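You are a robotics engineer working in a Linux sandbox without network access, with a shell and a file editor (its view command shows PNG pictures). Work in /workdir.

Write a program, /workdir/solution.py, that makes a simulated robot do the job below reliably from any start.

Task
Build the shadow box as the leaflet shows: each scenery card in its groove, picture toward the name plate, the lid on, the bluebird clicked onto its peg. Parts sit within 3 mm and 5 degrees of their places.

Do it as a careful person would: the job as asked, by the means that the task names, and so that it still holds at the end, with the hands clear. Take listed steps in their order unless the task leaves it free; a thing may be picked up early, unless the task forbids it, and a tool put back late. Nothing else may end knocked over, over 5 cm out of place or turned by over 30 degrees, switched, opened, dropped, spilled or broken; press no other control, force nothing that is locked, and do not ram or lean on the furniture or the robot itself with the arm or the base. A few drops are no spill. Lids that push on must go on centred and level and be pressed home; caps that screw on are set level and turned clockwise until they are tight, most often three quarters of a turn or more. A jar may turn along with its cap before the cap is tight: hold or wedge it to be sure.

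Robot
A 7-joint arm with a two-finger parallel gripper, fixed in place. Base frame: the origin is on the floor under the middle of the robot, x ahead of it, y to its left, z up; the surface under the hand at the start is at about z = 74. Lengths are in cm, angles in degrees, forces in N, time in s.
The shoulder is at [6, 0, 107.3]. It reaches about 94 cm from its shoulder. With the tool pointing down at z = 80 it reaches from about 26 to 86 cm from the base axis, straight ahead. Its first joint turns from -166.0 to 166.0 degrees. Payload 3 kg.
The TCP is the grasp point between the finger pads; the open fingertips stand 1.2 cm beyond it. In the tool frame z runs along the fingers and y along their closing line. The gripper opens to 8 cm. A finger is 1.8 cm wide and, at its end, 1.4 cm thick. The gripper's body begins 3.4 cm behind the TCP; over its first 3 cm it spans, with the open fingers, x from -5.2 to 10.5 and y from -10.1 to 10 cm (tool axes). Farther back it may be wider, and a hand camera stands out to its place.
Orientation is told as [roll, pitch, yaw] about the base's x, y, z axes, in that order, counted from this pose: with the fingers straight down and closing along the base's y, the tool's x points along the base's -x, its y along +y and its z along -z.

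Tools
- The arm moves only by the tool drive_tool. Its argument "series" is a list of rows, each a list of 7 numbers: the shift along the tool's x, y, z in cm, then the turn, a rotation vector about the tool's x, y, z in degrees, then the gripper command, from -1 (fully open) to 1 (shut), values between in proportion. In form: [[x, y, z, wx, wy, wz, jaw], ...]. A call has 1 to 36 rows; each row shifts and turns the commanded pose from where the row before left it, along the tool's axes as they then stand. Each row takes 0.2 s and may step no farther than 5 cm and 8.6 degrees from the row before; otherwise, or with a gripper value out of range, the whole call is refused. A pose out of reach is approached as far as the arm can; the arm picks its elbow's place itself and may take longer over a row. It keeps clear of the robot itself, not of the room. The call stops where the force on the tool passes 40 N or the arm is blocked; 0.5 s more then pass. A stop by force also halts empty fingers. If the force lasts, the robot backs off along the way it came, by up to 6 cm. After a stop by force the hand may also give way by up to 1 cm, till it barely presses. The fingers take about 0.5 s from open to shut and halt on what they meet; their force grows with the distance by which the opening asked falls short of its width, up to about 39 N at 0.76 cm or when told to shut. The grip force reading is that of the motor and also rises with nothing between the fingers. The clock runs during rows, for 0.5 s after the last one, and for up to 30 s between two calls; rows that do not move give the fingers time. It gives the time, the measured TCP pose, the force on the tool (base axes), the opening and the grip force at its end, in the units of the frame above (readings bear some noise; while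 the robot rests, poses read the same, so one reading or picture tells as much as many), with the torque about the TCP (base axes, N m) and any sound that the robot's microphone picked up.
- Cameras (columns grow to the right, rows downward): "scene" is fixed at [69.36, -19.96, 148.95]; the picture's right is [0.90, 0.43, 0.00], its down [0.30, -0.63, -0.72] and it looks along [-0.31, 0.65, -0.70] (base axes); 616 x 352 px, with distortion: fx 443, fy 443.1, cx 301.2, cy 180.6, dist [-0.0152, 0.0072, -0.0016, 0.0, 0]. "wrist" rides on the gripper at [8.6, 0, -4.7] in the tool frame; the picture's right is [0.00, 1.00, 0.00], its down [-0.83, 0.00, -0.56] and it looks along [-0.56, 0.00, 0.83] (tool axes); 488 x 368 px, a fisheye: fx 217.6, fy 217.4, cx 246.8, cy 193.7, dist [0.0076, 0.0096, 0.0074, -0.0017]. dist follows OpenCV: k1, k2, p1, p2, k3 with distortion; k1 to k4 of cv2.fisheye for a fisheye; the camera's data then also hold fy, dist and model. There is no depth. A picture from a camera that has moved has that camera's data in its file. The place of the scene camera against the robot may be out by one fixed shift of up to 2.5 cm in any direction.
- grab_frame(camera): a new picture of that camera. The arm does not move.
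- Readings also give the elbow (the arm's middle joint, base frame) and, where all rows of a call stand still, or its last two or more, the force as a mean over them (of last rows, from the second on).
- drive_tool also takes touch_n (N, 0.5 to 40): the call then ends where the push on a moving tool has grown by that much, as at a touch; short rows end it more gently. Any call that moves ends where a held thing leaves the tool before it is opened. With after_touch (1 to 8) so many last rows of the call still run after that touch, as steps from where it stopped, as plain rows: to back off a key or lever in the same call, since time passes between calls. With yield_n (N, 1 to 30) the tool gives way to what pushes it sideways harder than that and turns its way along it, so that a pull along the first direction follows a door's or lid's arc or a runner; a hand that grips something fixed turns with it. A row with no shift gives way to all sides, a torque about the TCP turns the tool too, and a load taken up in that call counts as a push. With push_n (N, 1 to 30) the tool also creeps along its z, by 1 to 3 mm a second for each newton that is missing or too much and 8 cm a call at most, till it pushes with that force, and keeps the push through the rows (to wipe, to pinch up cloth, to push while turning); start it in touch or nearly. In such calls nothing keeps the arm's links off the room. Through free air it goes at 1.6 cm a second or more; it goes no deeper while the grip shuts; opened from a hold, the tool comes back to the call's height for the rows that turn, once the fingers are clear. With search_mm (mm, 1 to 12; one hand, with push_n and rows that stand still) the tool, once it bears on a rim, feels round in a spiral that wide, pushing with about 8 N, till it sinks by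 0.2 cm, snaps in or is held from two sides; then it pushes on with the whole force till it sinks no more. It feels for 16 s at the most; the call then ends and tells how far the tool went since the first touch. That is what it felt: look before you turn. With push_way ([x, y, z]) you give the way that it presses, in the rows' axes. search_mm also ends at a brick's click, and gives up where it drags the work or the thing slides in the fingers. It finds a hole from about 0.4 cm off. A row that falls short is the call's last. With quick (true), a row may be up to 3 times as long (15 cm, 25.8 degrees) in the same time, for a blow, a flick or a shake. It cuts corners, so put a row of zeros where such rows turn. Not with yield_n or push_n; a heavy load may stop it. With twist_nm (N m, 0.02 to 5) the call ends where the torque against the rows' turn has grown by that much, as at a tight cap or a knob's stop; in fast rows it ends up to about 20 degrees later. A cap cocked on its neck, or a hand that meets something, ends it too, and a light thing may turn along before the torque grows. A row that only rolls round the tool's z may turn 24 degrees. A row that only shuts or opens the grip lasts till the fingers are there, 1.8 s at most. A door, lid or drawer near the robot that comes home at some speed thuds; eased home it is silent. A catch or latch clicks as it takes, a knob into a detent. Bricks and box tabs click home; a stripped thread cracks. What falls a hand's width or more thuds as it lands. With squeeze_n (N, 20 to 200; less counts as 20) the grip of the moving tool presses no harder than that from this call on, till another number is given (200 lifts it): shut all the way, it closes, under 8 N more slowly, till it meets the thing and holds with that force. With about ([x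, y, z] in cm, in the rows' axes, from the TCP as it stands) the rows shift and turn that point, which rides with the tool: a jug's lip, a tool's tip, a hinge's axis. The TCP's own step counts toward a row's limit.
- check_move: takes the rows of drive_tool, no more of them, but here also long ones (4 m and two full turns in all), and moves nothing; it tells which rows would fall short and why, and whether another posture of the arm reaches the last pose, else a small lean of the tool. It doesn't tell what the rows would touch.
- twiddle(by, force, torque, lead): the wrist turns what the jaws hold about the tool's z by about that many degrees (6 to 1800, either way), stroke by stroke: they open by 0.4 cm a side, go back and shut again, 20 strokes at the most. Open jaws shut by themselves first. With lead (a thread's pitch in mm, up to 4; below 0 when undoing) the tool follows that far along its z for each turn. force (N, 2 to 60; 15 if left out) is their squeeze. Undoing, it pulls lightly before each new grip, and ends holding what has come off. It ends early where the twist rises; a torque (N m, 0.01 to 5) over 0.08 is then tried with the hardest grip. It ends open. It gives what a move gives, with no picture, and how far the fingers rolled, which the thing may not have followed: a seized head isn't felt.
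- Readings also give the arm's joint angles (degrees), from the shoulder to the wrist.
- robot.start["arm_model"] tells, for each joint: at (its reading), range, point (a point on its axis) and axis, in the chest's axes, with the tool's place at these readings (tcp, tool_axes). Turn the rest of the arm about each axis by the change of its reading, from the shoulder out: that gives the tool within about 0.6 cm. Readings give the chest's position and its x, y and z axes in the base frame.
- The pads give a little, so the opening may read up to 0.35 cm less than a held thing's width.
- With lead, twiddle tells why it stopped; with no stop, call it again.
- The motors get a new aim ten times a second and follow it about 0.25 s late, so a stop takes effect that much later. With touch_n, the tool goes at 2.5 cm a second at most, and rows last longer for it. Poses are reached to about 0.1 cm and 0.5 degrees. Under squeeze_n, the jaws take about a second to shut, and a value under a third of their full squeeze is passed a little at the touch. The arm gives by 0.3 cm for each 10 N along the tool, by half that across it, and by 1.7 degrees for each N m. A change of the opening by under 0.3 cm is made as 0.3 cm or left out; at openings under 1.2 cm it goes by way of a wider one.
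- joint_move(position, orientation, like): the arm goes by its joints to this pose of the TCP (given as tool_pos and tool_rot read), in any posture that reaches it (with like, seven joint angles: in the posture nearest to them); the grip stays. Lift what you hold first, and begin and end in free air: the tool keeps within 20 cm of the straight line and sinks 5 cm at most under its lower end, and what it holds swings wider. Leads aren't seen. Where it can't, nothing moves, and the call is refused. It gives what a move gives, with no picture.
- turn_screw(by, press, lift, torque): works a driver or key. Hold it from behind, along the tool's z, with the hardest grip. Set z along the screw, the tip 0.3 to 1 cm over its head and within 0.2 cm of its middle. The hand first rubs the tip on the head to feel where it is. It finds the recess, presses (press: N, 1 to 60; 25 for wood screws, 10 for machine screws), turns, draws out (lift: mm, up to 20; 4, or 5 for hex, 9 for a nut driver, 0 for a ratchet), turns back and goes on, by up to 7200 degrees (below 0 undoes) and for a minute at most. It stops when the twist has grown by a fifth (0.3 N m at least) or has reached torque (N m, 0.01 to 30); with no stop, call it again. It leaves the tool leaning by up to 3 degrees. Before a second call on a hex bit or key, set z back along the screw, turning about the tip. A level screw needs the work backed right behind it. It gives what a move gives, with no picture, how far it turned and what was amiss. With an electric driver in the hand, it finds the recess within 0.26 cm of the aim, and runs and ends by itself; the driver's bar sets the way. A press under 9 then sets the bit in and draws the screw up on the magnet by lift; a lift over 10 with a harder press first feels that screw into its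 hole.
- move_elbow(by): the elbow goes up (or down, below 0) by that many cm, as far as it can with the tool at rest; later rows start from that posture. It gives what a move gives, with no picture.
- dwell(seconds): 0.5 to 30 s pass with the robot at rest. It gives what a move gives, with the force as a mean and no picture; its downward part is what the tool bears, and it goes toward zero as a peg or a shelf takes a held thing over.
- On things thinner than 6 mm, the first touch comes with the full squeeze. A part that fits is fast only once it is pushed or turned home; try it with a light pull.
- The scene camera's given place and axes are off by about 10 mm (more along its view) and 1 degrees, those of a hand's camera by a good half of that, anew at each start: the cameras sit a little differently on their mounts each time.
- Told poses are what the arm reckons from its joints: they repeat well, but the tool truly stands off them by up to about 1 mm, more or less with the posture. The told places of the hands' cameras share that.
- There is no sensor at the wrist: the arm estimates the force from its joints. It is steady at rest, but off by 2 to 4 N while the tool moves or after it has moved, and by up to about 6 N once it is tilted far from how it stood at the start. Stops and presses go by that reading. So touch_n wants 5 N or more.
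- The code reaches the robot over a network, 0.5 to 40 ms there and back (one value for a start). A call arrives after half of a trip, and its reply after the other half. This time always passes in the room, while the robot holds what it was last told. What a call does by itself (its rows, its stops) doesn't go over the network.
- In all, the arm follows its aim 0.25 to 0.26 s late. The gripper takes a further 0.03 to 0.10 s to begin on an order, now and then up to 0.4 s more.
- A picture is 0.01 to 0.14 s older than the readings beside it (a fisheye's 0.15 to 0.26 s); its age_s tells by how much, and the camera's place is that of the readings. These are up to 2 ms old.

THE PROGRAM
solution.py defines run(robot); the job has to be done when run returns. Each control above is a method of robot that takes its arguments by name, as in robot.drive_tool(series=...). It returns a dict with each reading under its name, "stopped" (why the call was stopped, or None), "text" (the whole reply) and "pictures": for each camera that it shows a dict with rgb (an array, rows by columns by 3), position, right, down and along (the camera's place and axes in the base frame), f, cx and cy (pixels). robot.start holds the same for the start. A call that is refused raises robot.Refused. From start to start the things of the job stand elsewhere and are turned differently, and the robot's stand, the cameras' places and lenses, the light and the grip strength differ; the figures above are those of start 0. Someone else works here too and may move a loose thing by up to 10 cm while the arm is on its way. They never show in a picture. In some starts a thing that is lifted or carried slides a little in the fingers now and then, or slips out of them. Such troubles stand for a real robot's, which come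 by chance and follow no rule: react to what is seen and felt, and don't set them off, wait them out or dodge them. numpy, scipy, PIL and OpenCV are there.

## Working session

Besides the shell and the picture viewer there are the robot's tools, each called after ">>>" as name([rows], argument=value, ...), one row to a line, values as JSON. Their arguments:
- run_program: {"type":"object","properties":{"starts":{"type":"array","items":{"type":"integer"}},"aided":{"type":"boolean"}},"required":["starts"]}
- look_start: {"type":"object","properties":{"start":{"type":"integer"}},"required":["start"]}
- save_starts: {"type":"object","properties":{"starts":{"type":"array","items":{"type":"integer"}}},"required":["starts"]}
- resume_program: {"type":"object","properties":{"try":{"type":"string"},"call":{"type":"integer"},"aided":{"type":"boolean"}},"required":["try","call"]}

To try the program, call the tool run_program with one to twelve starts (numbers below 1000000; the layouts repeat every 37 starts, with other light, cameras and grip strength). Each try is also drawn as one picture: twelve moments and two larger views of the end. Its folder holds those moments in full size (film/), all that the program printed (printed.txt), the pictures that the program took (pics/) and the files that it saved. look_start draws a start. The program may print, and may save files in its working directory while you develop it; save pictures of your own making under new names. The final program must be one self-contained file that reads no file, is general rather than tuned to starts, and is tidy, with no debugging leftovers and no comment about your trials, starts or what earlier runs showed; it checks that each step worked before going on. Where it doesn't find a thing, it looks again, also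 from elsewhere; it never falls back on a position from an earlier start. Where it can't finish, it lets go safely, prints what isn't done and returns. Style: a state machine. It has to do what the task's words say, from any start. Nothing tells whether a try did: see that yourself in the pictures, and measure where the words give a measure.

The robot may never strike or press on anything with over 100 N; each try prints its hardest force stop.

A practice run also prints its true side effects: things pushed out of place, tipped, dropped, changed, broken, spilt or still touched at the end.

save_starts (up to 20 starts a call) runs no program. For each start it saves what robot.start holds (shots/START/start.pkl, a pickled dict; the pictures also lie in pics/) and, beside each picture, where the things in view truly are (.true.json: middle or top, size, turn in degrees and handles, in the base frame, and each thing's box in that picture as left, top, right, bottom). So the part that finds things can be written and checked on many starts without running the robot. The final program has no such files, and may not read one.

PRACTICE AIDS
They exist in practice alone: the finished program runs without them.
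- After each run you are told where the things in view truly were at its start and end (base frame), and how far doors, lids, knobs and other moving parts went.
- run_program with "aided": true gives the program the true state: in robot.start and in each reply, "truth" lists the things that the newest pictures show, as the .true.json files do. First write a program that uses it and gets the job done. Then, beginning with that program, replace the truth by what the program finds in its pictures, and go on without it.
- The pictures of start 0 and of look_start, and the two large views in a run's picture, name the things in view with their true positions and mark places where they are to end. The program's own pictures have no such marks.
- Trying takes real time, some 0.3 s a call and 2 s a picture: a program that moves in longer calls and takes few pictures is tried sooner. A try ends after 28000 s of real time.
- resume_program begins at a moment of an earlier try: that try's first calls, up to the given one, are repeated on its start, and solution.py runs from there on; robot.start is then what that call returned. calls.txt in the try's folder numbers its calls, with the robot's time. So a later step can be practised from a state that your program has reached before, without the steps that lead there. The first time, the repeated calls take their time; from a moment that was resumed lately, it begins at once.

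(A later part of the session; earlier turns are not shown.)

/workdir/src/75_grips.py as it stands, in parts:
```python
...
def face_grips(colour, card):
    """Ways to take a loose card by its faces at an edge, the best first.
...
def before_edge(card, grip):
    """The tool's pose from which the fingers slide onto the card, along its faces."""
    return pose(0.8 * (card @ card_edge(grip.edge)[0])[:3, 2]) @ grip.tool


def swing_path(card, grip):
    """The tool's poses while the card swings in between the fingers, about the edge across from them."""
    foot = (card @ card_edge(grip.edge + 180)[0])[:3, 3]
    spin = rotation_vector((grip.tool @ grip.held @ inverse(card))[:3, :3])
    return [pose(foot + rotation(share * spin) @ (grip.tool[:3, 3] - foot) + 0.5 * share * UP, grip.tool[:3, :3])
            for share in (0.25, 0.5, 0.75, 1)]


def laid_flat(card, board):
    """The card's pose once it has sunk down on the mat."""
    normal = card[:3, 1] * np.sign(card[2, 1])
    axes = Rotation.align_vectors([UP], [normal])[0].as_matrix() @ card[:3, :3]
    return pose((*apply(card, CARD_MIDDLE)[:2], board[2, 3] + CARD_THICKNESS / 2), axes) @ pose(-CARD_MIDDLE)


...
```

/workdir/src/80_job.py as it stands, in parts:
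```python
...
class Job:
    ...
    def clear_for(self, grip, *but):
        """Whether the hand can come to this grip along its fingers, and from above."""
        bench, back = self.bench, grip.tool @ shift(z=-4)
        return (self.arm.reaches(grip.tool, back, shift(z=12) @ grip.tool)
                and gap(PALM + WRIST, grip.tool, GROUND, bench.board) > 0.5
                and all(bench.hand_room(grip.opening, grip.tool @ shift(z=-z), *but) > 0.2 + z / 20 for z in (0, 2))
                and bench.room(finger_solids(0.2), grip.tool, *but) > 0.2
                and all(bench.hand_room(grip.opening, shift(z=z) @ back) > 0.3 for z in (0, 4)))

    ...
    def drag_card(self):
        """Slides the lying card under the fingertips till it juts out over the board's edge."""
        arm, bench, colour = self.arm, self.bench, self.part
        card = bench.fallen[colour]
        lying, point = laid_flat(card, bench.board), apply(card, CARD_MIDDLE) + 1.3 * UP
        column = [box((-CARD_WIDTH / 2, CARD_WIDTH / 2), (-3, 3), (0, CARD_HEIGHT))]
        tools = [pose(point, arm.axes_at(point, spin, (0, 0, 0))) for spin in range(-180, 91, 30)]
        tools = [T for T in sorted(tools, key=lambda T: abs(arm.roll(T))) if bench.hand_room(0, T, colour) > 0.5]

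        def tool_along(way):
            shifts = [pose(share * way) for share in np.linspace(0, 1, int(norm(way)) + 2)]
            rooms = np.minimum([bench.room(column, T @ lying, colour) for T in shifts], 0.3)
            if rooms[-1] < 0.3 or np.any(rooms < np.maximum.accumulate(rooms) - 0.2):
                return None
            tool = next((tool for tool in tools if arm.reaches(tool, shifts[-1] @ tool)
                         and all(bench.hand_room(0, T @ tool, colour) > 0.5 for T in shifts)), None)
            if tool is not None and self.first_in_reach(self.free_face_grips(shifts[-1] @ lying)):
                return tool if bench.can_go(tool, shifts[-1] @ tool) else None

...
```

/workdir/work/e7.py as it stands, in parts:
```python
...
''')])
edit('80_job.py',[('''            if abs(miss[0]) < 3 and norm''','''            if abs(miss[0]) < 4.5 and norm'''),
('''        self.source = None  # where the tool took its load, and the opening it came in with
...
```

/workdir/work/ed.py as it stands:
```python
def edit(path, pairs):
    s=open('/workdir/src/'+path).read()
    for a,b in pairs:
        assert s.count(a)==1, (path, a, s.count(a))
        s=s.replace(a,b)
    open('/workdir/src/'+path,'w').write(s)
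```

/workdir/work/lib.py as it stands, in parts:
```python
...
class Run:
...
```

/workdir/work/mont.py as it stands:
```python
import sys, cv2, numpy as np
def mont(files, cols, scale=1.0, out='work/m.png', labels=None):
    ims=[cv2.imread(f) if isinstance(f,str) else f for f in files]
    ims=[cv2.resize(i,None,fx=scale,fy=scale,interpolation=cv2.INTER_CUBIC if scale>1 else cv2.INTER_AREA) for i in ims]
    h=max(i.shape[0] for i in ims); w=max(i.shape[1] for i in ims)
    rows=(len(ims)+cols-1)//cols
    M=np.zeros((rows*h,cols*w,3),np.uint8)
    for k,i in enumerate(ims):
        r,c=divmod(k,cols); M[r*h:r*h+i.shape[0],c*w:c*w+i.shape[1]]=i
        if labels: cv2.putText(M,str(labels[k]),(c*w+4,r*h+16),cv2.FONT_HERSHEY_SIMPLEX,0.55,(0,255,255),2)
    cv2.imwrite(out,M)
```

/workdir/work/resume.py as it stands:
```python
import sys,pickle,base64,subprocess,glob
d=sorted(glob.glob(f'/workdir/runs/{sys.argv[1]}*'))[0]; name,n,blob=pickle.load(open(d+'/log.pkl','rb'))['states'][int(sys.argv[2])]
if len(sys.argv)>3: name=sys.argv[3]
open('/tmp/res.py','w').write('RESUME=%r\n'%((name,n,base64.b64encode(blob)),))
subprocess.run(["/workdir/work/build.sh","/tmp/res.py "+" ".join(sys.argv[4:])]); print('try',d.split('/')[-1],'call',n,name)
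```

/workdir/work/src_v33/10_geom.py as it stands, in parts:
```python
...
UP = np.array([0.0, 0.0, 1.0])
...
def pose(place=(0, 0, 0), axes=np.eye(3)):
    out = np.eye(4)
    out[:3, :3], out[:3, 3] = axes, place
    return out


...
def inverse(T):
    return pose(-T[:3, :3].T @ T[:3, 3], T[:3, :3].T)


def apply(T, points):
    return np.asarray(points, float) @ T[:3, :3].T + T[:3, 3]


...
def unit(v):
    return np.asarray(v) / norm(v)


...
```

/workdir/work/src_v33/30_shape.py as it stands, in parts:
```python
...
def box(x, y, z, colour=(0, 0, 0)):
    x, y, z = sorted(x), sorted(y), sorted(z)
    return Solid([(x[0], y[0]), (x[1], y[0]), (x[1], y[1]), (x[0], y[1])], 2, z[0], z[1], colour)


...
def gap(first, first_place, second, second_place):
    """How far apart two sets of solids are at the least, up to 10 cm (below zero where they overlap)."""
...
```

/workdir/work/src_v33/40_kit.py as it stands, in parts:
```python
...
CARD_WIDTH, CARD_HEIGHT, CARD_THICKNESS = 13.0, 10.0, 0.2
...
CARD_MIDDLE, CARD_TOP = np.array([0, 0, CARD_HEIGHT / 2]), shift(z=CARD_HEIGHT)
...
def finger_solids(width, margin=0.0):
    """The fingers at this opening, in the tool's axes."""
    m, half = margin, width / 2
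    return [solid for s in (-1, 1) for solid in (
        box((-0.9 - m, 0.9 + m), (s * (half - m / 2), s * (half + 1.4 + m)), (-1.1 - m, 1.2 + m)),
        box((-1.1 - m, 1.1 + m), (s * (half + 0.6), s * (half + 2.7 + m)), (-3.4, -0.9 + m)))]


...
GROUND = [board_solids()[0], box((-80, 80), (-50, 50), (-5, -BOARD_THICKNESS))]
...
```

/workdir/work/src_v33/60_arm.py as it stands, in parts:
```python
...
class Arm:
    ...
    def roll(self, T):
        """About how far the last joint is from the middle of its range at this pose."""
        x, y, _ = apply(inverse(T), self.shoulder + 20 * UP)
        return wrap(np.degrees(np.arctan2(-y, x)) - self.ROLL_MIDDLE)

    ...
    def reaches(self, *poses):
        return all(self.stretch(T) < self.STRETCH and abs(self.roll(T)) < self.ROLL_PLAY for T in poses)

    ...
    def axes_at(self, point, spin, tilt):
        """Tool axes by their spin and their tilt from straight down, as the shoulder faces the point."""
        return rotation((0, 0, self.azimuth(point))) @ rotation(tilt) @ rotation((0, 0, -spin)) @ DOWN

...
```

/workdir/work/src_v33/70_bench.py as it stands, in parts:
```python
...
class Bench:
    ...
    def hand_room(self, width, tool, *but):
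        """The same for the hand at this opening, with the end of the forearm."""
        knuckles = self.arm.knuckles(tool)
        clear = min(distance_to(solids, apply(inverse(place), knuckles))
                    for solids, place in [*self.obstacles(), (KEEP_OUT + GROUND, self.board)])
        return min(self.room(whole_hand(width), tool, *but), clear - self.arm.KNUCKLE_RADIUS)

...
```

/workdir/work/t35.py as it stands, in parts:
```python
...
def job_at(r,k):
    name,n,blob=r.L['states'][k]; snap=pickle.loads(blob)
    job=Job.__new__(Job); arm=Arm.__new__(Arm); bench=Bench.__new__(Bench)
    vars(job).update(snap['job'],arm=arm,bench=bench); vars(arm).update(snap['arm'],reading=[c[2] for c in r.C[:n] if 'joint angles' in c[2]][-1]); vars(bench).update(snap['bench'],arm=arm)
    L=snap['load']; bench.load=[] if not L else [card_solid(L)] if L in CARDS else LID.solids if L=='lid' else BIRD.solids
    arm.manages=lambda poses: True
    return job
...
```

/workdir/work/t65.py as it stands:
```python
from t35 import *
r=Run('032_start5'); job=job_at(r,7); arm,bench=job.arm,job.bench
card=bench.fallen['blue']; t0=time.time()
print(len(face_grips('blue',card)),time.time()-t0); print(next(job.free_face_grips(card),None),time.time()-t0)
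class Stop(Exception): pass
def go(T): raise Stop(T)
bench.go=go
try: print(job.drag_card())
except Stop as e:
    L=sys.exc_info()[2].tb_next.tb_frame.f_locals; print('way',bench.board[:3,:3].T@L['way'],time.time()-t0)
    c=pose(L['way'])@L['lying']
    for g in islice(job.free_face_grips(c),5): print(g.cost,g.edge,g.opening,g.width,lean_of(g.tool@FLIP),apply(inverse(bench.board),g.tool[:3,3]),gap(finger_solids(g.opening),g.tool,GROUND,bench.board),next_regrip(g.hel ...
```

```bash
cd /workdir; cat > work/t66.py <<'E'
from t35 import *
r=Run('032_start5'); job=job_at(r,7); arm,bench=job.arm,job.bench; colour='blue'
card=bench.fallen['blue']; t0=time.time()
lying=laid_flat(card,bench.board)
B=inverse(bench.board)
c=pose(bench.board[:3,:3]@(0,-7,0))@lying
for g in face_grips(colour,c):
    gg=gap(finger_solids(g.opening), g.tool, GROUND, bench.board)
    if gg<=0: continue
    print(g.edge,round(gg,2),[job.clear_for(g._replace(tool=T),colour) for T in (g.tool,before_edge(c,g))],[round(bench.hand_room(0.2,T,colour),1) for T in swing_path(c,g)],round(g.opening,2),round(g.width,2), g.held[:3,3].round(1))
point=apply(card, CARD_MIDDLE) + 1.3 * UP
tools = [pose(point, arm.axes_at(point, spin, (0, 0, 0))) for spin in range(-180, 91, 30)]
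print([round(bench.hand_room(0,T,colour),1) for T in tools], abs(card[2,1]))
E
cd work; python3 t66.py 2>&1 | head -60
```

```text
90 0.01 [False, False] [np.float64(7.0), np.float64(5.1), np.float64(6.1), np.float64(5.1)] 2.88 1.68 [-1.1  0.   7.2]
90 0.01 [True, True] [np.float64(7.0), np.float64(5.1), np.float64(6.1), np.float64(5.1)] 2.88 1.68 [ 1.1 -0.   7.2]
-90 0.01 [False, False] [np.float64(-1.8), np.float64(-1.8), np.float64(-0.3), np.float64(3.4)] 2.88 1.68 [1.1 0.  7.2]
-90 0.01 [False, False] [np.float64(-1.8), np.float64(-1.8), np.float64(-0.3), np.float64(3.4)] 2.88 1.68 [-1.1 -0.   7.2]
180 0.01 [True, True] [np.float64(5.3), np.float64(5.3), np.float64(5.6), np.float64(5.8)] 2.88 1.68 [0.  0.  0.7]
180 0.01 [True, True] [np.float64(0.2), np.float64(0.3), np.float64(1.3), np.float64(2.2)] 2.88 1.68 [-0.  -0.   0.7]
180 0.01 [True, True] [np.float64(2.9), np.float64(2.9), np.float64(2.9), np.float64(3.1)] 2.88 1.68 [2.7 0.  0.7]
180 0.01 [False, True] [np.float64(-0.7), np.float64(0.2), np.float64(1.3), np.float64(2.2)] 2.88 1.68 [-2.7 -0.   0.7]
180 0.01 [True, True] [np.float64(5.8), np.float64(7.2), np.float64(8.0), np.float64(8.0)] 2.88 1.68 [-2.7  0.   0.7]
180 0.01 [True, True] [np.float64(1.3), np.float64(2.0), np.float64(3.0), np.float64(3.2)] 2.88 1.68 [ 2.7 -0.   0.7]
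180 0.01 [True, True] [np.float64(0.2), np.float64(0.2), np.float64(0.2), np.float64(1.0)] 2.88 1.68 [5.4 0.  0.7]
180 0.01 [False, True] [np.float64(-0.7), np.float64(0.2), np.float64(1.3), np.float64(2.2)] 2.88 1.68 [-5.4 -0.   0.7]
180 0.01 [True, True] [np.float64(6.6), np.float64(8.1), np.float64(8.2), np.float64(8.4)] 2.88 1.68 [-5.4  0.   0.7]
180 0.01 [True, True] [np.float64(4.0), np.float64(4.0), np.float64(4.0), np.float64(4.2)] 2.88 1.68 [ 5.4 -0.   0.7]
[np.float64(0.4), np.float64(0.0), np.float64(0.1), np.float64(0.1), np.float64(0.1), np.float64(0.5), np.float64(0.4), np.float64(0.0), np.float64(-0.8), np.float64(-0.7)] 0.981388847073037
```

```bash
cd /workdir; cat > work/e.py <<'E'
from ed import edit
edit('80_job.py',[('''        lying, point = laid_flat(card, bench.board), apply(card, CARD_MIDDLE) + 1.3 * UP
        column = [box((-CARD_WIDTH / 2, CARD_WIDTH / 2), (-3, 3), (0, CARD_HEIGHT))]
        tools = [pose(point, arm.axes_at(point, spin, (0, 0, 0))) for spin in range(-180, 91, 30)]
        tools = [T for T in sorted(tools, key=lambda T: abs(arm.roll(T))) if bench.hand_room(0, T, colour) > 0.5]
''','''        lying = laid_flat(card, bench.board)
        column = [box((-CARD_WIDTH / 2, CARD_WIDTH / 2), (-3, 3), (0, CARD_HEIGHT))]
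'''),
('''            tool = next((tool for tool in tools if arm.reaches(tool, shifts[-1] @ tool)
                         and all(bench.hand_room(0, T @ tool, colour) > 0.5 for T in shifts)), None)
''','''            point = apply(card, CARD_MIDDLE + 1.2 * unit(way) @ lying[:3, :3]) + 1.3 * UP
            tools = (pose(point, arm.axes_at(point, spin, (0, 0, 0))) for spin in range(-180, 91, 30))
            tool = next((tool for tool in sorted(tools, key=lambda T: abs(arm.roll(T)))
                         if arm.reaches(tool, shifts[-1] @ tool)
                         and all(bench.hand_room(0, T @ tool, colour) > 0.4 for T in shifts)), None)
'''),
("GROUND, bench.board) > 0\n","GROUND, bench.board) > -0.05\n")])
E
cd work; python3 e.py; ./build.sh; python3 t65.py; python3 resume.py 032_start5 7
```

```text
2342 solution.py
716 0.1740281581878662
None 0.6891889572143555
way [-0. -6.  0.] 1.1607890129089355
11.866666666666667 180 2.883751847814466 1.683751847814466 19.999999999999936 [ 21.02 -16.32   1.21] 0.011092736697123962 [-5.3  0.   0.9]
12.866666666666667 180 2.883751847814466 1.683751847814466 19.999999999999936 [ 18.32 -16.36   1.21] 0.011092736697123962 [-5.3  0.   0.9]
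12.866666666666667 180 2.883751847814466 1.683751847814466 19.999999999999936 [ 23.72 -16.29   1.21] 0.011092736697123962 [5.3 0.  0.9]
12.866666666666667 180 2.883751847814466 1.683751847814466 19.999999999999936 [ 23.72 -16.29   1.21] 0.011092736697123962 [5.3 0.  0.9]
13.866666666666667 180 2.883751847814466 1.683751847814466 19.999999999999936 [ 26.42 -16.25   1.21] 0.011092736697123962 [5.3 0.  0.9]
2343 solution.py
try 032_start5 call 59 lift_card
```

>>> resume_program(try="032_start5", call=59, aided=true)

```text
start 5: the program ran to its end; ended at 361 s after 153 calls; force stops 0; side effects: none; picture: runs/034_start5/film.png
truly, at the start (base frame, cm): shadow box frame middle [42.5, 38.0, 80.7], turned 138.0 degrees; blue scenery card middle [31.4, 77.2, 79.9], turned -47.0 degrees; purple scenery card middle [31.9, 55.9, 79.9], turned -47.0 degrees; teal scenery card middle [21.1, 67.7, 79.9], turned -47.0 degrees; green scenery card middle [42.2, 65.4, 79.9], turned -47.0 degrees; brown scenery card middle [26.7, 51.1, 79.9], turned -47.0 degrees; yellow scenery card middle [26.3, 72.4, 79.9], turned -47.0 degrees; red scenery card middle [36.9, 60.5, 79.9], turned -47.0 degrees; shadow box lid middle [65.4, 31.3, 77.1], turned -45.0 degrees; wooden bluebird middle [70.7, 12.5, 75.9], turned 102.0 degrees; shadow box project board middle [47.0, 44.7, 75.2], turned -47.0 degrees; shadow box leaflet middle [66.7, 69.1, 87.3], turned -43.0 degrees
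truly, at the end (base frame, cm): shadow box frame middle [42.5, 38.0, 80.7], turned 138.0 degrees; blue scenery card middle [52.4, 23.7, 75.0], turned -44.0 degrees; purple scenery card middle [31.9, 55.9, 79.9], turned -47.0 degrees; teal scenery card middle [21.1, 67.7, 79.9], turned -47.0 degrees; green scenery card middle [42.2, 65.4, 79.9], turned -47.0 degrees; brown scenery card middle [26.6, 51.0, 79.9], turned -47.0 degrees; yellow scenery card middle [26.3, 72.4, 79.9], turned -47.0 degrees; red scenery card middle [36.9, 60.5, 79.9], turned -47.0 degrees; shadow box lid middle [65.5, 31.3, 77.1], turned -45.0 degrees; wooden bluebird middle [70.7, 12.5, 75.9], turned 102.0 degrees; shadow box project board middle [47.0, 44.7, 75.2], turned -47.0 degrees
Not done: blue, purple, teal, green, brown, yellow, red, lid, bird
SETBACKS [('lift_card', 'blue', 'the fingers met something'), ('lift_card', 'blue', 'the fingers did not get hold'), ('lift_card', 'blue', 'the fingers did not get hold'), ('recover', 'blue', 'a pose is out of reach'), ('recover', 'blue', 'a pose is out of reach'), ('recover', 'blue', 'a pose is out of reach'), ('recover', 'blue', 'a pose is out of reach')] heard []
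cpu 31 s, calls 212, views 32
```

```bash
cd /workdir; cat work/tr.sh; work/tr.sh 034_start5 . 150 | cut -c1-230
```

```text
#!/bin/bash
# tr.sh RUN FROM_PATTERN LINES : condensed trace
awk -v p="$2" '$0 ~ p {f=1} f' /workdir/runs/$1/trace.txt | grep -v "check_move\|overview<\|views_of<\|s recover \|rise<recover" | awk '/fit whole/{ if ($(NF-2)>best) {best=$(NF-2); line=$0}; next} /fit (FRAME|LID|BOARD)/ && !/track_/ {next} {if (line!="") print line; line=""; best=0; print}' | sed -e 's/fit_loose_card<sight_card<//' -e "s/stopped in row \([0-9]*\): the force on the tool changed.*/TOUCH@\1/" -e "s/'touch_n'/t/" -e "s/'squeeze_n'/sq/" | cut -c1-200 | head -${3:-60}
== [0] lift_card blue @59
== [1] drag_card blue @59
#62 109s drag_card 12r  p[55.54, 24.05, 79.33] r[0.5, 0.1, 85.8] F[0.0, 0.0, 2.0] w0.0 q7 -62.2  
#63 112s feel<drag_card 16r {t: 6} p[55.71, 24.09, 77.28] r[-0.1, 0.0, 85.8] F[-0.6, -1.3, 3.1] w0.0 q7 -62.1 TOUCH@11
#64 113s feel<drag_card 8r {t: 6} p[55.69, 24.07, 77.26] r[-0.3, -0.2, 85.8] F[0.1, 0.1, 3.3] w0.0 q7 -62.1 TOUCH@3
#65 116s drag_card 12r {'push_n': 7} p[51.13, 20.03, 76.55] r[-0.3, -0.2, 85.8] F[1.6, 0.6, 2.6] w0.0 q7 -64.1  
#66 117s rise<drag_card 6r  p[51.15, 20.04, 78.54] r[-0.3, -0.1, 85.8] F[0.6, 0.7, 1.4] w0.0 q7 -63.8  
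== [2] recover blue @66
  fit BOARD v[0, 1, 2] fitted<track_board<recover at [47.14 44.62 74.76] yaw -47.75 lean 0.03 moved [-0.03 -0.    0.02 -0.01  0.02  0.  ] score 0.89 n 1227
== [3] find_card blue @75
  fit whole blue v[3, 4, 5] close_sighting at [50.85 19.3  74.91] yaw -45.63 lean 82.06 moved [-0.03  0.32 -0.34  4.51  0.44 -0.6 ] score 0.96 n 658
== [4] lift_card blue @84
== [5] drag_card blue @84
#87 147s drag_card 12r  p[53.28, 22.16, 79.24] r[0.1, 0.0, 84.8] F[0.3, 0.3, 2.3] w0.0 q7 -56.8  
#88 150s feel<drag_card 17r {t: 6} p[53.32, 22.18, 76.94] r[-0.3, 0.0, 85.2] F[-1.5, -1.1, 3.7] w0.0 q7 -56.5 TOUCH@12
#89 151s feel<drag_card 7r {t: 6} p[53.32, 22.19, 76.94] r[-0.2, 0.0, 85.2] F[-1.6, -1.0, 3.0] w0.0 q7 -56.5 TOUCH@2
#90 153s drag_card 8r {'push_n': 7} p[50.68, 20.79, 76.3] r[-0.3, 0.0, 85.2] F[1.1, 0.8, 3.2] w0.0 q7 -56.1  
#91 155s rise<drag_card 6r  p[50.61, 20.78, 78.25] r[-0.2, 0.0, 85.2] F[-0.4, -0.8, 0.0] w0.0 q7 -56.4  
== [6] recover blue @91
  fit BOARD v[6, 7, 8] fitted<track_board<recover at [47.14 44.65 74.72] yaw -47.72 lean 0.06 moved [-0.02  0.02 -0.03 -0.02  0.05  0.03] score 0.89 n 1224
== [7] find_card blue @100
  fit whole blue v[9, 10, 11] close_sighting at [51.16 19.78 75.06] yaw -45.65 lean 91.71 moved [-0.01  0.09 -0.15  1.77  0.21 -0.09] score 0.61 n 659
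== [8] lift_card blue @109
== [9] drag_card blue @109
#112 186s drag_card 15r  p[53.47, 22.97, 78.75] r[0.3, 0.1, 115.9] F[-0.7, 1.2, 1.4] w0.0 q7 -80.5  
#113 189s feel<drag_card 16r {t: 6} p[53.53, 23.07, 76.28] r[0.3, 0.1, 115.9] F[-0.4, -0.2, 1.9] w0.0 q7 -79.4 TOUCH@12
#114 190s feel<drag_card 6r {t: 6} p[53.52, 23.07, 76.27] r[0.3, 0.1, 115.9] F[-1.9, -0.8, 3.9] w0.0 q7 -79.3 TOUCH@3
#115 192s drag_card 9r {'push_n': 7} p[49.8, 22.25, 76.3] r[-0.3, 0.1, 115.8] F[2.8, 0.0, 5.1] w0.0 q7 -77.0  
#116 194s rise<drag_card 6r  p[49.61, 22.23, 77.95] r[0.0, 0.1, 115.8] F[0.8, -1.3, 0.7] w0.0 q7 -77.9  
== [10] recover blue @116
  fit BOARD v[12, 13, 14] fitted<track_board<recover at [47.11 44.64 74.74] yaw -47.74 lean 0.06 moved [-0.02 -0.02  0.02 -0.03  0.04 -0.02] score 0.90 n 1219
== [11] find_card blue @125
  fit whole blue v[15, 16, 17] close_sighting at [47.37 18.51 74.87] yaw -45.07 lean 89.64 moved [ 0.38 -0.05 -0.2   0.36 -0.59  0.06] score 0.98 n 658
== [12] lift_card blue @134
#136 225s lift_card 19r  p[46.41, 17.65, 79.75] r[-20.5, -0.1, 134.8] F[1.3, -0.7, 1.0] w2.83 q7 -207.0  
#137 227s lift_card 5r  p[47.13, 18.25, 77.39] r[-20.5, -0.1, 134.8] F[1.3, -0.6, 0.3] w2.83 q7 -209.2  
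#138 230s feel<lift_card 12r {t: 6} p[47.51, 18.63, 76.01] r[-20.1, 0.1, 135.2] F[-0.1, -0.3, -0.3] w2.83 q7 -209.3 TOUCH@12
#139 231s feel<lift_card 2r {t: 6} p[47.5, 18.62, 76.01] r[-20.1, 0.1, 135.2] F[0.5, -0.2, 0.3] w2.83 q7 -208.7 TOUCH@2
#140 232s feel<lift_card 4r {t: 8.0} p[47.68, 18.77, 76.09] r[-20.1, 0.1, 135.1] F[1.0, -1.5, 1.1] w2.83 q7 -207.8 TOUCH@4
#141 233s feel<lift_card 3r {t: 8.0} p[47.71, 18.79, 76.09] r[-19.8, 0.1, 135.1] F[0.2, -0.8, 1.2] w2.83 q7 -206.9 TOUCH@3
!! SETBACK lift_card blue the fingers met something
blue: the fingers met something
== [13] recover blue @141
  fit BOARD v[18, 19, 20] fitted<track_board<recover at [47.18 44.75 74.79] yaw -47.64 lean 0.11 moved [-0.03  0.12  0.05  0.11 -0.02  0.1 ] score 0.79 n 1075
== [14] find_card blue @150
  fit whole blue v[21, 22, 23] close_sighting at [47.43 18.51 75.02] yaw -45.09 lean 90.21 moved [-0.    0.01 -0.    0.09 -0.    0.  ] score 0.97 n 526
== [15] lift_card blue @159
#161 265s lift_card 12r  p[46.64, 17.64, 79.8] r[-19.7, 0.3, 135.0] F[0.8, 0.7, 1.0] w2.86 q7 -197.3  
#162 266s lift_card 5r  p[47.14, 18.27, 77.47] r[-20.0, -0.1, 134.9] F[1.1, -0.9, 1.0] w2.86 q7 -200.6  
#163 270s feel<lift_card 12r {t: 6} p[47.51, 18.66, 76.0] r[-19.5, -0.1, 134.9] F[-1.0, -0.8, 2.4] w2.88 q7 -200.7 TOUCH@12
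#164 271s feel<lift_card 2r {t: 6} p[47.52, 18.67, 76.0] r[-19.5, -0.1, 134.9] F[-1.0, -0.8, 3.5] w2.88 q7 -200.8 TOUCH@2
#165 272s feel<lift_card 4r {t: 8.0} p[47.89, 19.08, 76.09] r[-19.2, -0.1, 134.8] F[-1.3, -1.5, 0.1] w2.86 q7 -198.7 TOUCH@4
#166 273s feel<lift_card 2r {t: 8.0} p[47.87, 19.05, 76.11] r[-19.8, -0.1, 134.7] F[-0.8, -1.3, 2.3] w2.86 q7 -200.2 TOUCH@2
#167 276s grip<lift_card 7r {sq: 20} p[47.9, 19.04, 76.06] r[-19.8, 0.0, 135.1] F[0.1, -0.9, 0.8] w0.0 q7 -200.5  
#168 282s lift_card 26r  p[53.12, 24.13, 84.17] r[-19.8, 0.0, 135.1] F[0.4, -1.4, 0.3] w0.0 q7 -167.8  
#169 284s grip<shut_on<lift_card 7r {sq: 20} p[53.12, 24.12, 84.17] r[-19.8, 0.0, 135.1] F[0.4, -1.4, 0.3] w0.0 q7 -167.8  
#170 285s grip<shut_on<lift_card 5r {sq: 200} p[53.11, 24.13, 84.17] r[-19.8, 0.0, 134.6] F[1.3, -0.5, 0.8] w2.91 q7 -167.2  
!! SETBACK lift_card blue the fingers did not get hold
blue: the fingers did not get hold
== [16] recover blue @170
  fit BOARD v[24, 25, 26] fitted<track_board<recover at [47.06 44.58 74.77] yaw -47.77 lean 0.16 moved [ 0.04 -0.21 -0.02 -0.04  0.15 -0.13] score 0.86 n 1027
== [17] find_card blue @179
  fit whole blue v[27, 28, 29] close_sighting at [47.96 19.03 74.96] yaw -44.78 lean 89.82 moved [ 0.01 -0.02  0.74  0.42 -0.31 -0.51] score 0.98 n 481
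== [18] lift_card blue @188
#190 324s lift_card 31r  p[47.15, 18.2, 79.87] r[-20.4, 0.4, 135.1] F[1.4, -0.2, 1.7] w2.83 q7 -45.6  
#191 325s lift_card 5r  p[47.67, 18.81, 77.49] r[-20.0, 0.8, 135.2] F[0.2, -0.5, 0.9] w2.83 q7 -43.4  
#192 328s feel<lift_card 12r {t: 6} p[48.1, 19.11, 76.18] r[-20.3, 0.4, 135.2] F[0.3, -0.4, 2.5] w2.83 q7 -42.8 TOUCH@12
#193 329s feel<lift_card 3r {t: 6} p[48.09, 19.1, 76.17] r[-20.3, 0.4, 135.2] F[-0.5, -0.2, 2.4] w2.83 q7 -42.9 TOUCH@3
#194 331s feel<lift_card 4r {t: 8.0} p[48.65, 19.7, 76.17] r[-20.4, 0.4, 135.2] F[0.5, -0.9, 2.1] w2.83 q7 -43.1  
#195 334s grip<lift_card 7r {sq: 20} p[48.63, 19.65, 76.25] r[-20.4, 0.3, 135.2] F[1.2, -1.4, 2.6] w0.0 q7 -43.2  
#196 339s lift_card 26r  p[53.56, 24.84, 84.12] r[-20.1, 0.7, 135.2] F[-0.5, -1.2, 0.8] w0.0 q7 -52.5  
#197 341s grip<shut_on<lift_card 7r {sq: 20} p[53.56, 24.84, 84.12] r[-20.1, 0.7, 135.2] F[-0.5, -1.2, 0.8] w0.0 q7 -52.5  
#198 343s grip<shut_on<lift_card 5r {sq: 200} p[53.55, 24.85, 84.12] r[-19.8, 0.5, 135.3] F[0.1, -0.3, 1.0] w2.91 q7 -53.0  
!! SETBACK lift_card blue the fingers did not get hold
blue: the fingers did not get hold
== [19] recover blue @198
!! SETBACK recover blue a pose is out of reach
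blue: a pose is out of reach
== [20] recover blue @206
!! SETBACK recover blue a pose is out of reach
blue: a pose is out of reach
== [21] recover blue @208
!! SETBACK recover blue a pose is out of reach
blue: a pose is out of reach
== [22] recover blue @210
!! SETBACK recover blue a pose is out of reach
blue: a pose is out of reach
== [23] give_up blue @211
#212 361s rise<withdraw 7r  p[46.38, 46.35, 117.54] r[-1.2, -0.1, 142.5] F[-0.1, -0.3, 1.1] w7.95 q7 -69.4  
blue: a pose is out of reach
Not done: blue, purple, teal, green, brown, yellow, red, lid, bird
```

View /workdir/runs/034_start5/film.png

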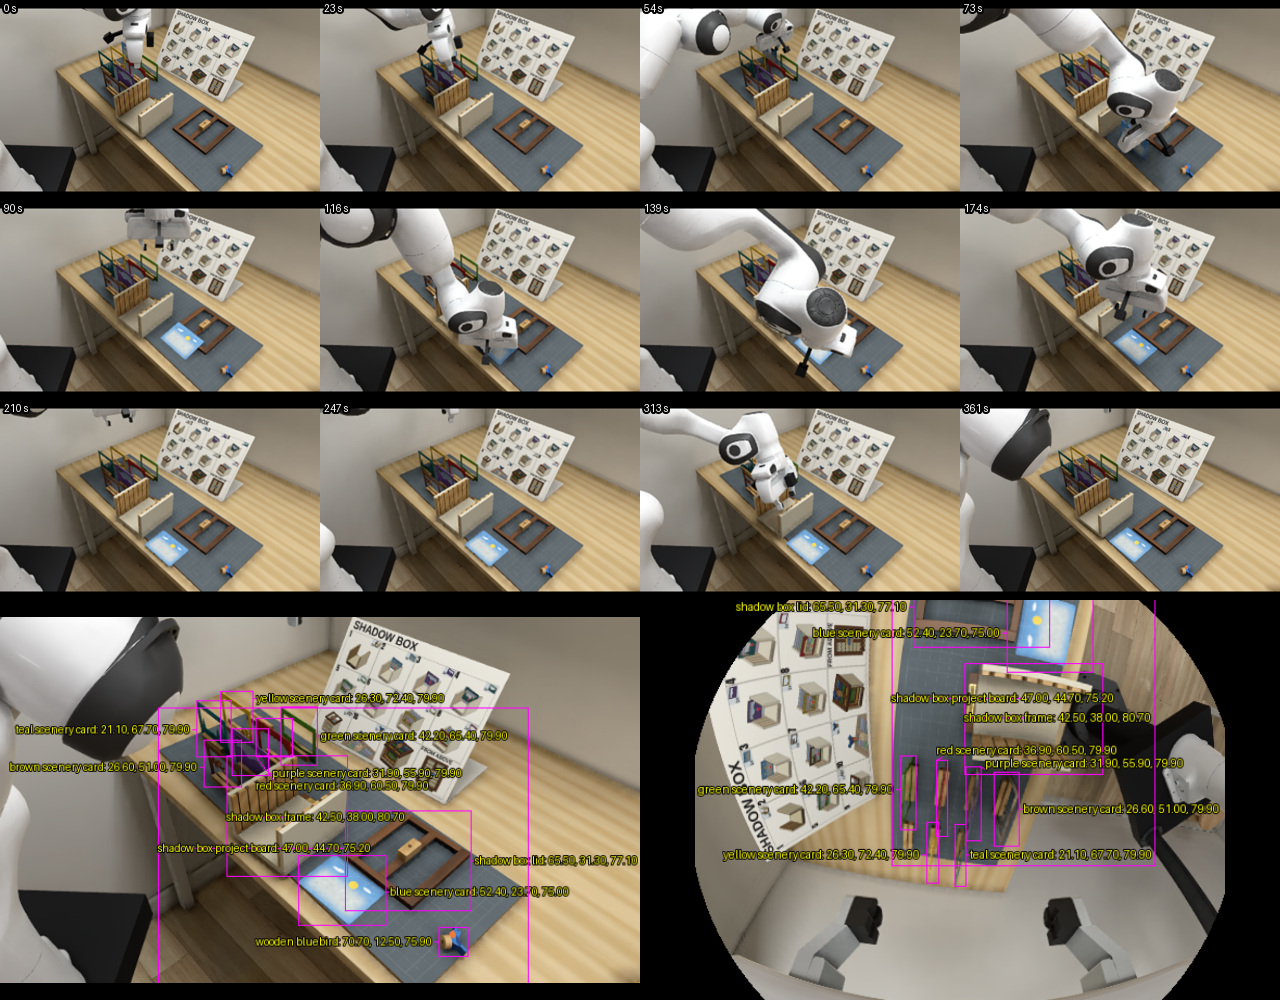

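```bash
cd /workdir; cd work; cat lib.py | head -60; cat > t67.py <<'E'
from lib import *
r=Run('034_start5')
for i,(n,k,out,w) in enumerate(r.C):
    if n=='drive_tool' and (i<3 or i>70): print(i,w if isinstance(w,str) else '',np.round(out['joint angles']).astype(int).tolist(),np.round(out['tool_pos']).tolist(), 'OOR' if 'out of reach' in out['text'] else '')
E
python3 t67.py | cut -c1-130 | awk 'NR%2==0 || /OOR/' | head -50
```

```text
import os,sys,pickle,json,glob,time
sys.path.insert(0,'/workdir/work')
for _f in sorted(glob.glob('/workdir/src/*.py')): exec(compile(open(_f).read(),_f,'exec'))
from mont import mont
np.set_printoptions(suppress=True,linewidth=200,precision=2)
def draw(v,items,scale=2,crop=None,gamma=0.75):
    im=(255*np.clip(v.rgb[:,:,::-1]/255,0,1)**gamma).astype(np.uint8); im=cv2.resize(im,None,fx=scale,fy=scale,interpolation=cv2.INTER_CUBIC)
    for sh,T in items:
        P=apply(T,sh.spots[sh.visible(apply(inverse(T),v.eye))]); P=P[v.shows(P)]
        for u in v.pixels(P): cv2.circle(im,tuple(np.round(((u+0.5)*scale-0.5)*8).astype(int)),6,(0,0,255),-1,cv2.LINE_AA,3)
    if crop: im=im[crop[1]*scale:crop[3]*scale,crop[0]*scale:crop[2]*scale]
    return im
def start_truth(i):
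    T={}
    for c in ('scene','wrist'):
        for t in json.load(open(f'/workdir/shots/{i%37}/pics/000_{c}.true.json'))['things']: T[t['name']]=t
    bl=T['blue scenery card']; T['B']=flat(*bl['centre'][:2],74.9,bl['yaw'])@shift(34.5,-10.5)
    return T
class Run:
    def __init__(s,name):
        d=sorted(glob.glob(f'/workdir/runs/{name}')+glob.glob(f'/workdir/runs/{name}_*'))[0]; s.dir=d; s.L=pickle.load(open(d+'/log.pkl','rb')); s.V=s.L['views']; s.F=s.L['fits']; s.C=s.L['calls']
    def pic(s,i):
        p=dict(list(s.C[s.V[i]['call']][2]['pictures'].values())[0]); p['rgb']=cv2.imdecode(p['rgb'],1); return p
    def view(s,i,last=False):
        m=s.V[i]; e=s.V[-1] if last else m; v=View(s.pic(i),e['gains']); v.mount=e['mount']; v.screens=[(finger_solids(m['width'],0.3)+palm_solids(0.3),m['tool'])] if v.fisheye else []; v.index=i; v.tool=m['tool']; return v
    def truth(s,i):
        T={}
        for c in [(0,0,s.L['start'])]+s.C[:s.V[i]['call']+1]:
            for t in c[2].get('truth') or []: T[t['name']]=t
        return T
    def sheet(s,idx,cols=4,scale=0.8,out='/workdir/work/a.png',crop=None):
        mont([draw(s.view(i,True),[],1,crop) for i in idx],cols,scale,out,[f"{i} {s.V[i]['where'].split('<')[0]}" for i in idx])
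def tool_of(r): return pose(r['tool_pos'],Rotation.from_euler('xyz',r['tool_rot'],degrees=True).as_matrix()@DOWN)
def cmd_errors(r,first=0,last=999):
    aim=tool_of(r.L['start'])
    for n,(name,k,out,w) in enumerate(r.C):
        if name!='drive_tool': continue
        a0=aim
        for row in k['series']: aim=aim@nudge(np.array(row[:6]))
        T=tool_of(out)
        if out['stopped']: aim=T
        if first<=n<=last: print(n+1,w[:22].ljust(22),'move',difference(a0,aim).round(2),'err',difference(aim,T).round(2),np.array(out['joint angles']))
73 views_of<close_sighting<search_card [12, 0, 31, 142, -41, 43, 3] [44.0, 28.0, 93.0] 
77 lift_card [46, 25, -13, 138, 111, 10, -209] [47.0, 18.0, 77.0] 
79 feel<lift_card [51, 29, -18, 137, 112, 12, -209] [48.0, 19.0, 76.0] 
81 feel<lift_card [51, 29, -18, 137, 110, 12, -207] [48.0, 19.0, 76.0] 
83 rise<recover [50, 17, -17, 144, 93, 9, -192] [47.0, 18.0, 82.0] 
85 overview<recover [39, 24, -22, 90, 9, 68, -143] [69.0, 24.0, 106.0] 
89 overview<recover [67, 31, 0, 77, 0, 72, -137] [34.0, 66.0, 106.0] 
95 views_of<close_sighting<search_card [33, 2, -24, 140, 43, 43, -185] [52.0, 13.0, 93.0] 
101 lift_card [67, 23, -33, 143, 102, 15, -197] [47.0, 18.0, 80.0] 
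103 feel<lift_card [67, 32, -33, 138, 109, 19, -201] [48.0, 19.0, 76.0] 
105 feel<lift_card [66, 32, -32, 138, 107, 19, -199] [48.0, 19.0, 76.0] 
107 grip<lift_card [66, 32, -33, 138, 109, 19, -200] [48.0, 19.0, 76.0] 
109 grip<shut_on<lift_card [70, 24, -36, 135, 75, 17, -168] [53.0, 24.0, 84.0] 
111 recover [72, 20, -39, 138, 69, 16, -163] [53.0, 24.0, 86.0] 
113 recover [82, 12, -51, 141, 49, 17, -147] [53.0, 24.0, 91.0] 
116 overview<recover [125, 42, -90, 110, 44, 75, 19] [43.0, 44.0, 106.0] 
121 views_of<close_sighting<search_card [114, 41, -90, 133, 50, 59, 11] [50.0, 22.0, 96.0] 
127 views_of<close_sighting<search_card [135, 57, -87, 141, 45, 46, 34] [44.0, 28.0, 93.0] 
131 lift_card [124, -57, -120, 141, -109, 31, -43] [48.0, 19.0, 77.0] 
133 feel<lift_card [126, -59, -122, 139, -111, 31, -43] [48.0, 19.0, 76.0] 
135 grip<lift_card [127, -60, -121, 138, -110, 32, -43] [49.0, 20.0, 76.0] 
137 grip<shut_on<lift_card [130, -56, -111, 133, -91, 37, -52] [54.0, 25.0, 84.0] 
139 recover [127, -55, -108, 135, -88, 38, -54] [53.0, 24.0, 86.0] 
141 recover [122, -52, -99, 136, -79, 40, -59] [53.0, 24.0, 91.0] 
144 overview<recover [156, -46, -94, 103, -47, 78, -64] [50.0, 42.0, 106.0] 
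146 overview<recover [164, -54, -90, 100, -55, 84, -61] [46.0, 47.0, 106.0] OOR
147 recover [164, -52, -90, 99, -52, 85, -62] [46.0, 47.0, 108.0] 
148 rise<recover [164, -43, -93, 96, -43, 83, -67] [46.0, 47.0, 111.0] OOR
149 recover [164, -40, -93, 94, -41, 84, -69] [46.0, 47.0, 113.0] 
150 rise<recover [164, -40, -93, 94, -41, 84, -69] [46.0, 47.0, 113.0] OOR
151 recover [164, -39, -93, 93, -40, 85, -69] [46.0, 47.0, 115.0] OOR
152 rise<withdraw [164, -39, -91, 90, -39, 89, -69] [46.0, 46.0, 118.0] OOR
```

```bash
cd /workdir/work; cat > t68.py <<'E'
from lib import *
for d in sorted(glob.glob('/workdir/runs/03[123]_start*')):
    try: r=Run(os.path.basename(d))
    except Exception as e: continue
    q=np.array([c[2]['joint angles'] for c in r.C if c[0]=='drive_tool']); e=np.array([c[2]['elbow'] for c in r.C if c[0]=='drive_tool']); P=np.array([c[2]['tool_pos'] for c in r.C if c[0]=='drive_tool'])
    w=[c[3] for c in r.C if c[0]=='drive_tool']; k=np.argmax(np.abs(q[:,2]))
    print(os.path.basename(d),'q3',q[:,2].min().round(),q[:,2].max().round(),'end',q[-1,2].round(),'q6min',q[:,5].min().round(),w[k][:30],q[k].round())
E
python3 t68.py | cut -c1-150
```

```text
031_start0 q3 -20.0 41.0 end 8.0 q6min 19.0 pick_card [ 33.  -4.  41. 150.   5.  33. -66.]
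031_start1 q3 15.0 78.0 end 41.0 q6min 23.0 pick_card [  4.  23.  78. 136. -34.  44. -29.]
031_start10 q3 -19.0 85.0 end 76.0 q6min 23.0 views_of<close_sighting<search [ -41.   52.   85.  120.  -33.   52. -126.]
031_start11 q3 -13.0 36.0 end 18.0 q6min 24.0 pick_card [ 32.  13.  36. 129. -11.  41. -59.]
031_start16 q3 -27.0 80.0 end 59.0 q6min 19.0 views_of<close_sighting<search [ -10.   25.   80.  130.    4.   42. -153.]
031_start17 q3 -40.0 38.0 end 2.0 q6min 20.0 look_at_bird<search_bird<find_ [ 60.  24. -40. 117.  -0.  47.  52.]
031_start23 q3 -11.0 40.0 end 18.0 q6min -8.0 calibrate<survey [   5.   44.   40.   77.   -7.   69. -139.]
031_start29 q3 -16.0 85.0 end 38.0 q6min 22.0 pick_card [-17.  54.  85. 127. -62.  66. -33.]
031_start30 q3 -12.0 38.0 end 27.0 q6min 11.0 pick_card [ 35.  -4.  38. 147.   4.  36. -66.]
031_start5 q3 -15.0 34.0 end 33.0 q6min 18.0 views_of<close_sighting<search [  19.   27.   34.  104.   16.   50. -158.]
031_start6 q3 -41.0 16.0 end -0.0 q6min 19.0 pinch_bird [  7.  58. -41.  84.  16.  51.  92.]
031_start9 q3 -5.0 65.0 end 41.0 q6min 19.0 views_of<close_sighting<search [  -8.   26.   65.  126.    5.   39. -155.]
032_start10 q3 -22.0 61.0 end 47.0 q6min -6.0 check_bird [ -8.  34.  61.  98. -11.  64. -73.]
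032_start12 q3 -31.0 47.0 end 2.0 q6min 12.0 sort_cards<survey [ 31. -29.  47. 156.  12.  17.   3.]
032_start13 q3 -20.0 36.0 end 9.0 q6min 15.0 views_of<close_sighting<search [  27.   36.   36.   91.    8.   54. -152.]
032_start14 q3 -87.0 23.0 end -28.0 q6min 17.0 rise<seat_lid [ 80.  39. -87. 126.  46.  61. -26.]
032_start16 q3 -26.0 36.0 end 10.0 q6min 19.0 sort_cards<survey [ 51.  -8.  36. 141. -30.  19.  32.]
032_start2 q3 -97.0 28.0 end -52.0 q6min -10.0 overview<recover [143.  19. -97. 122.  21.  62. -64.]
032_start3 q3 -31.0 38.0 end -2.0 q6min 18.0 sort_cards<survey [ 39. -12.  38. 144. -24.  18.  28.]
032_start4 q3 -24.0 56.0 end 12.0 q6min 16.0 sort_cards<survey [ 34. -19.  56. 147.  -2.  16.  12.]
032_start5 q3 -24.0 65.0 end 50.0 q6min 19.0 views_of<close_sighting<search [ -53.   20.   65.  131.   14.   38. -162.]
032_start7 q3 -17.0 41.0 end 22.0 q6min 16.0 sort_cards<survey [ 41. -23.  41. 154.  -5.  16.  15.]
032_start8 q3 -36.0 17.0 end -16.0 q6min 20.0 pinch_bird [ 54.  58. -36.  79.   8.  90. -34.]
032_start9 q3 -11.0 35.0 end 25.0 q6min 20.0 overview<recover [  64.   43.   35.   64.  -23.   80. -127.]
033_start12 q3 -30.0 47.0 end 5.0 q6min 12.0 sort_cards<survey [ 32. -29.  47. 157.  13.  17.   1.]
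033_start7 q3 -18.0 42.0 end 19.0 q6min 15.0 sort_cards<survey [ 40. -23.  42. 154.  -5.  15.  15.]
033_start9 q3 -36.0 42.0 end 12.0 q6min 5.0 look_at_bird<search_bird<find_ [-12.  18.  42. 131.  13.  22. -64.]
```

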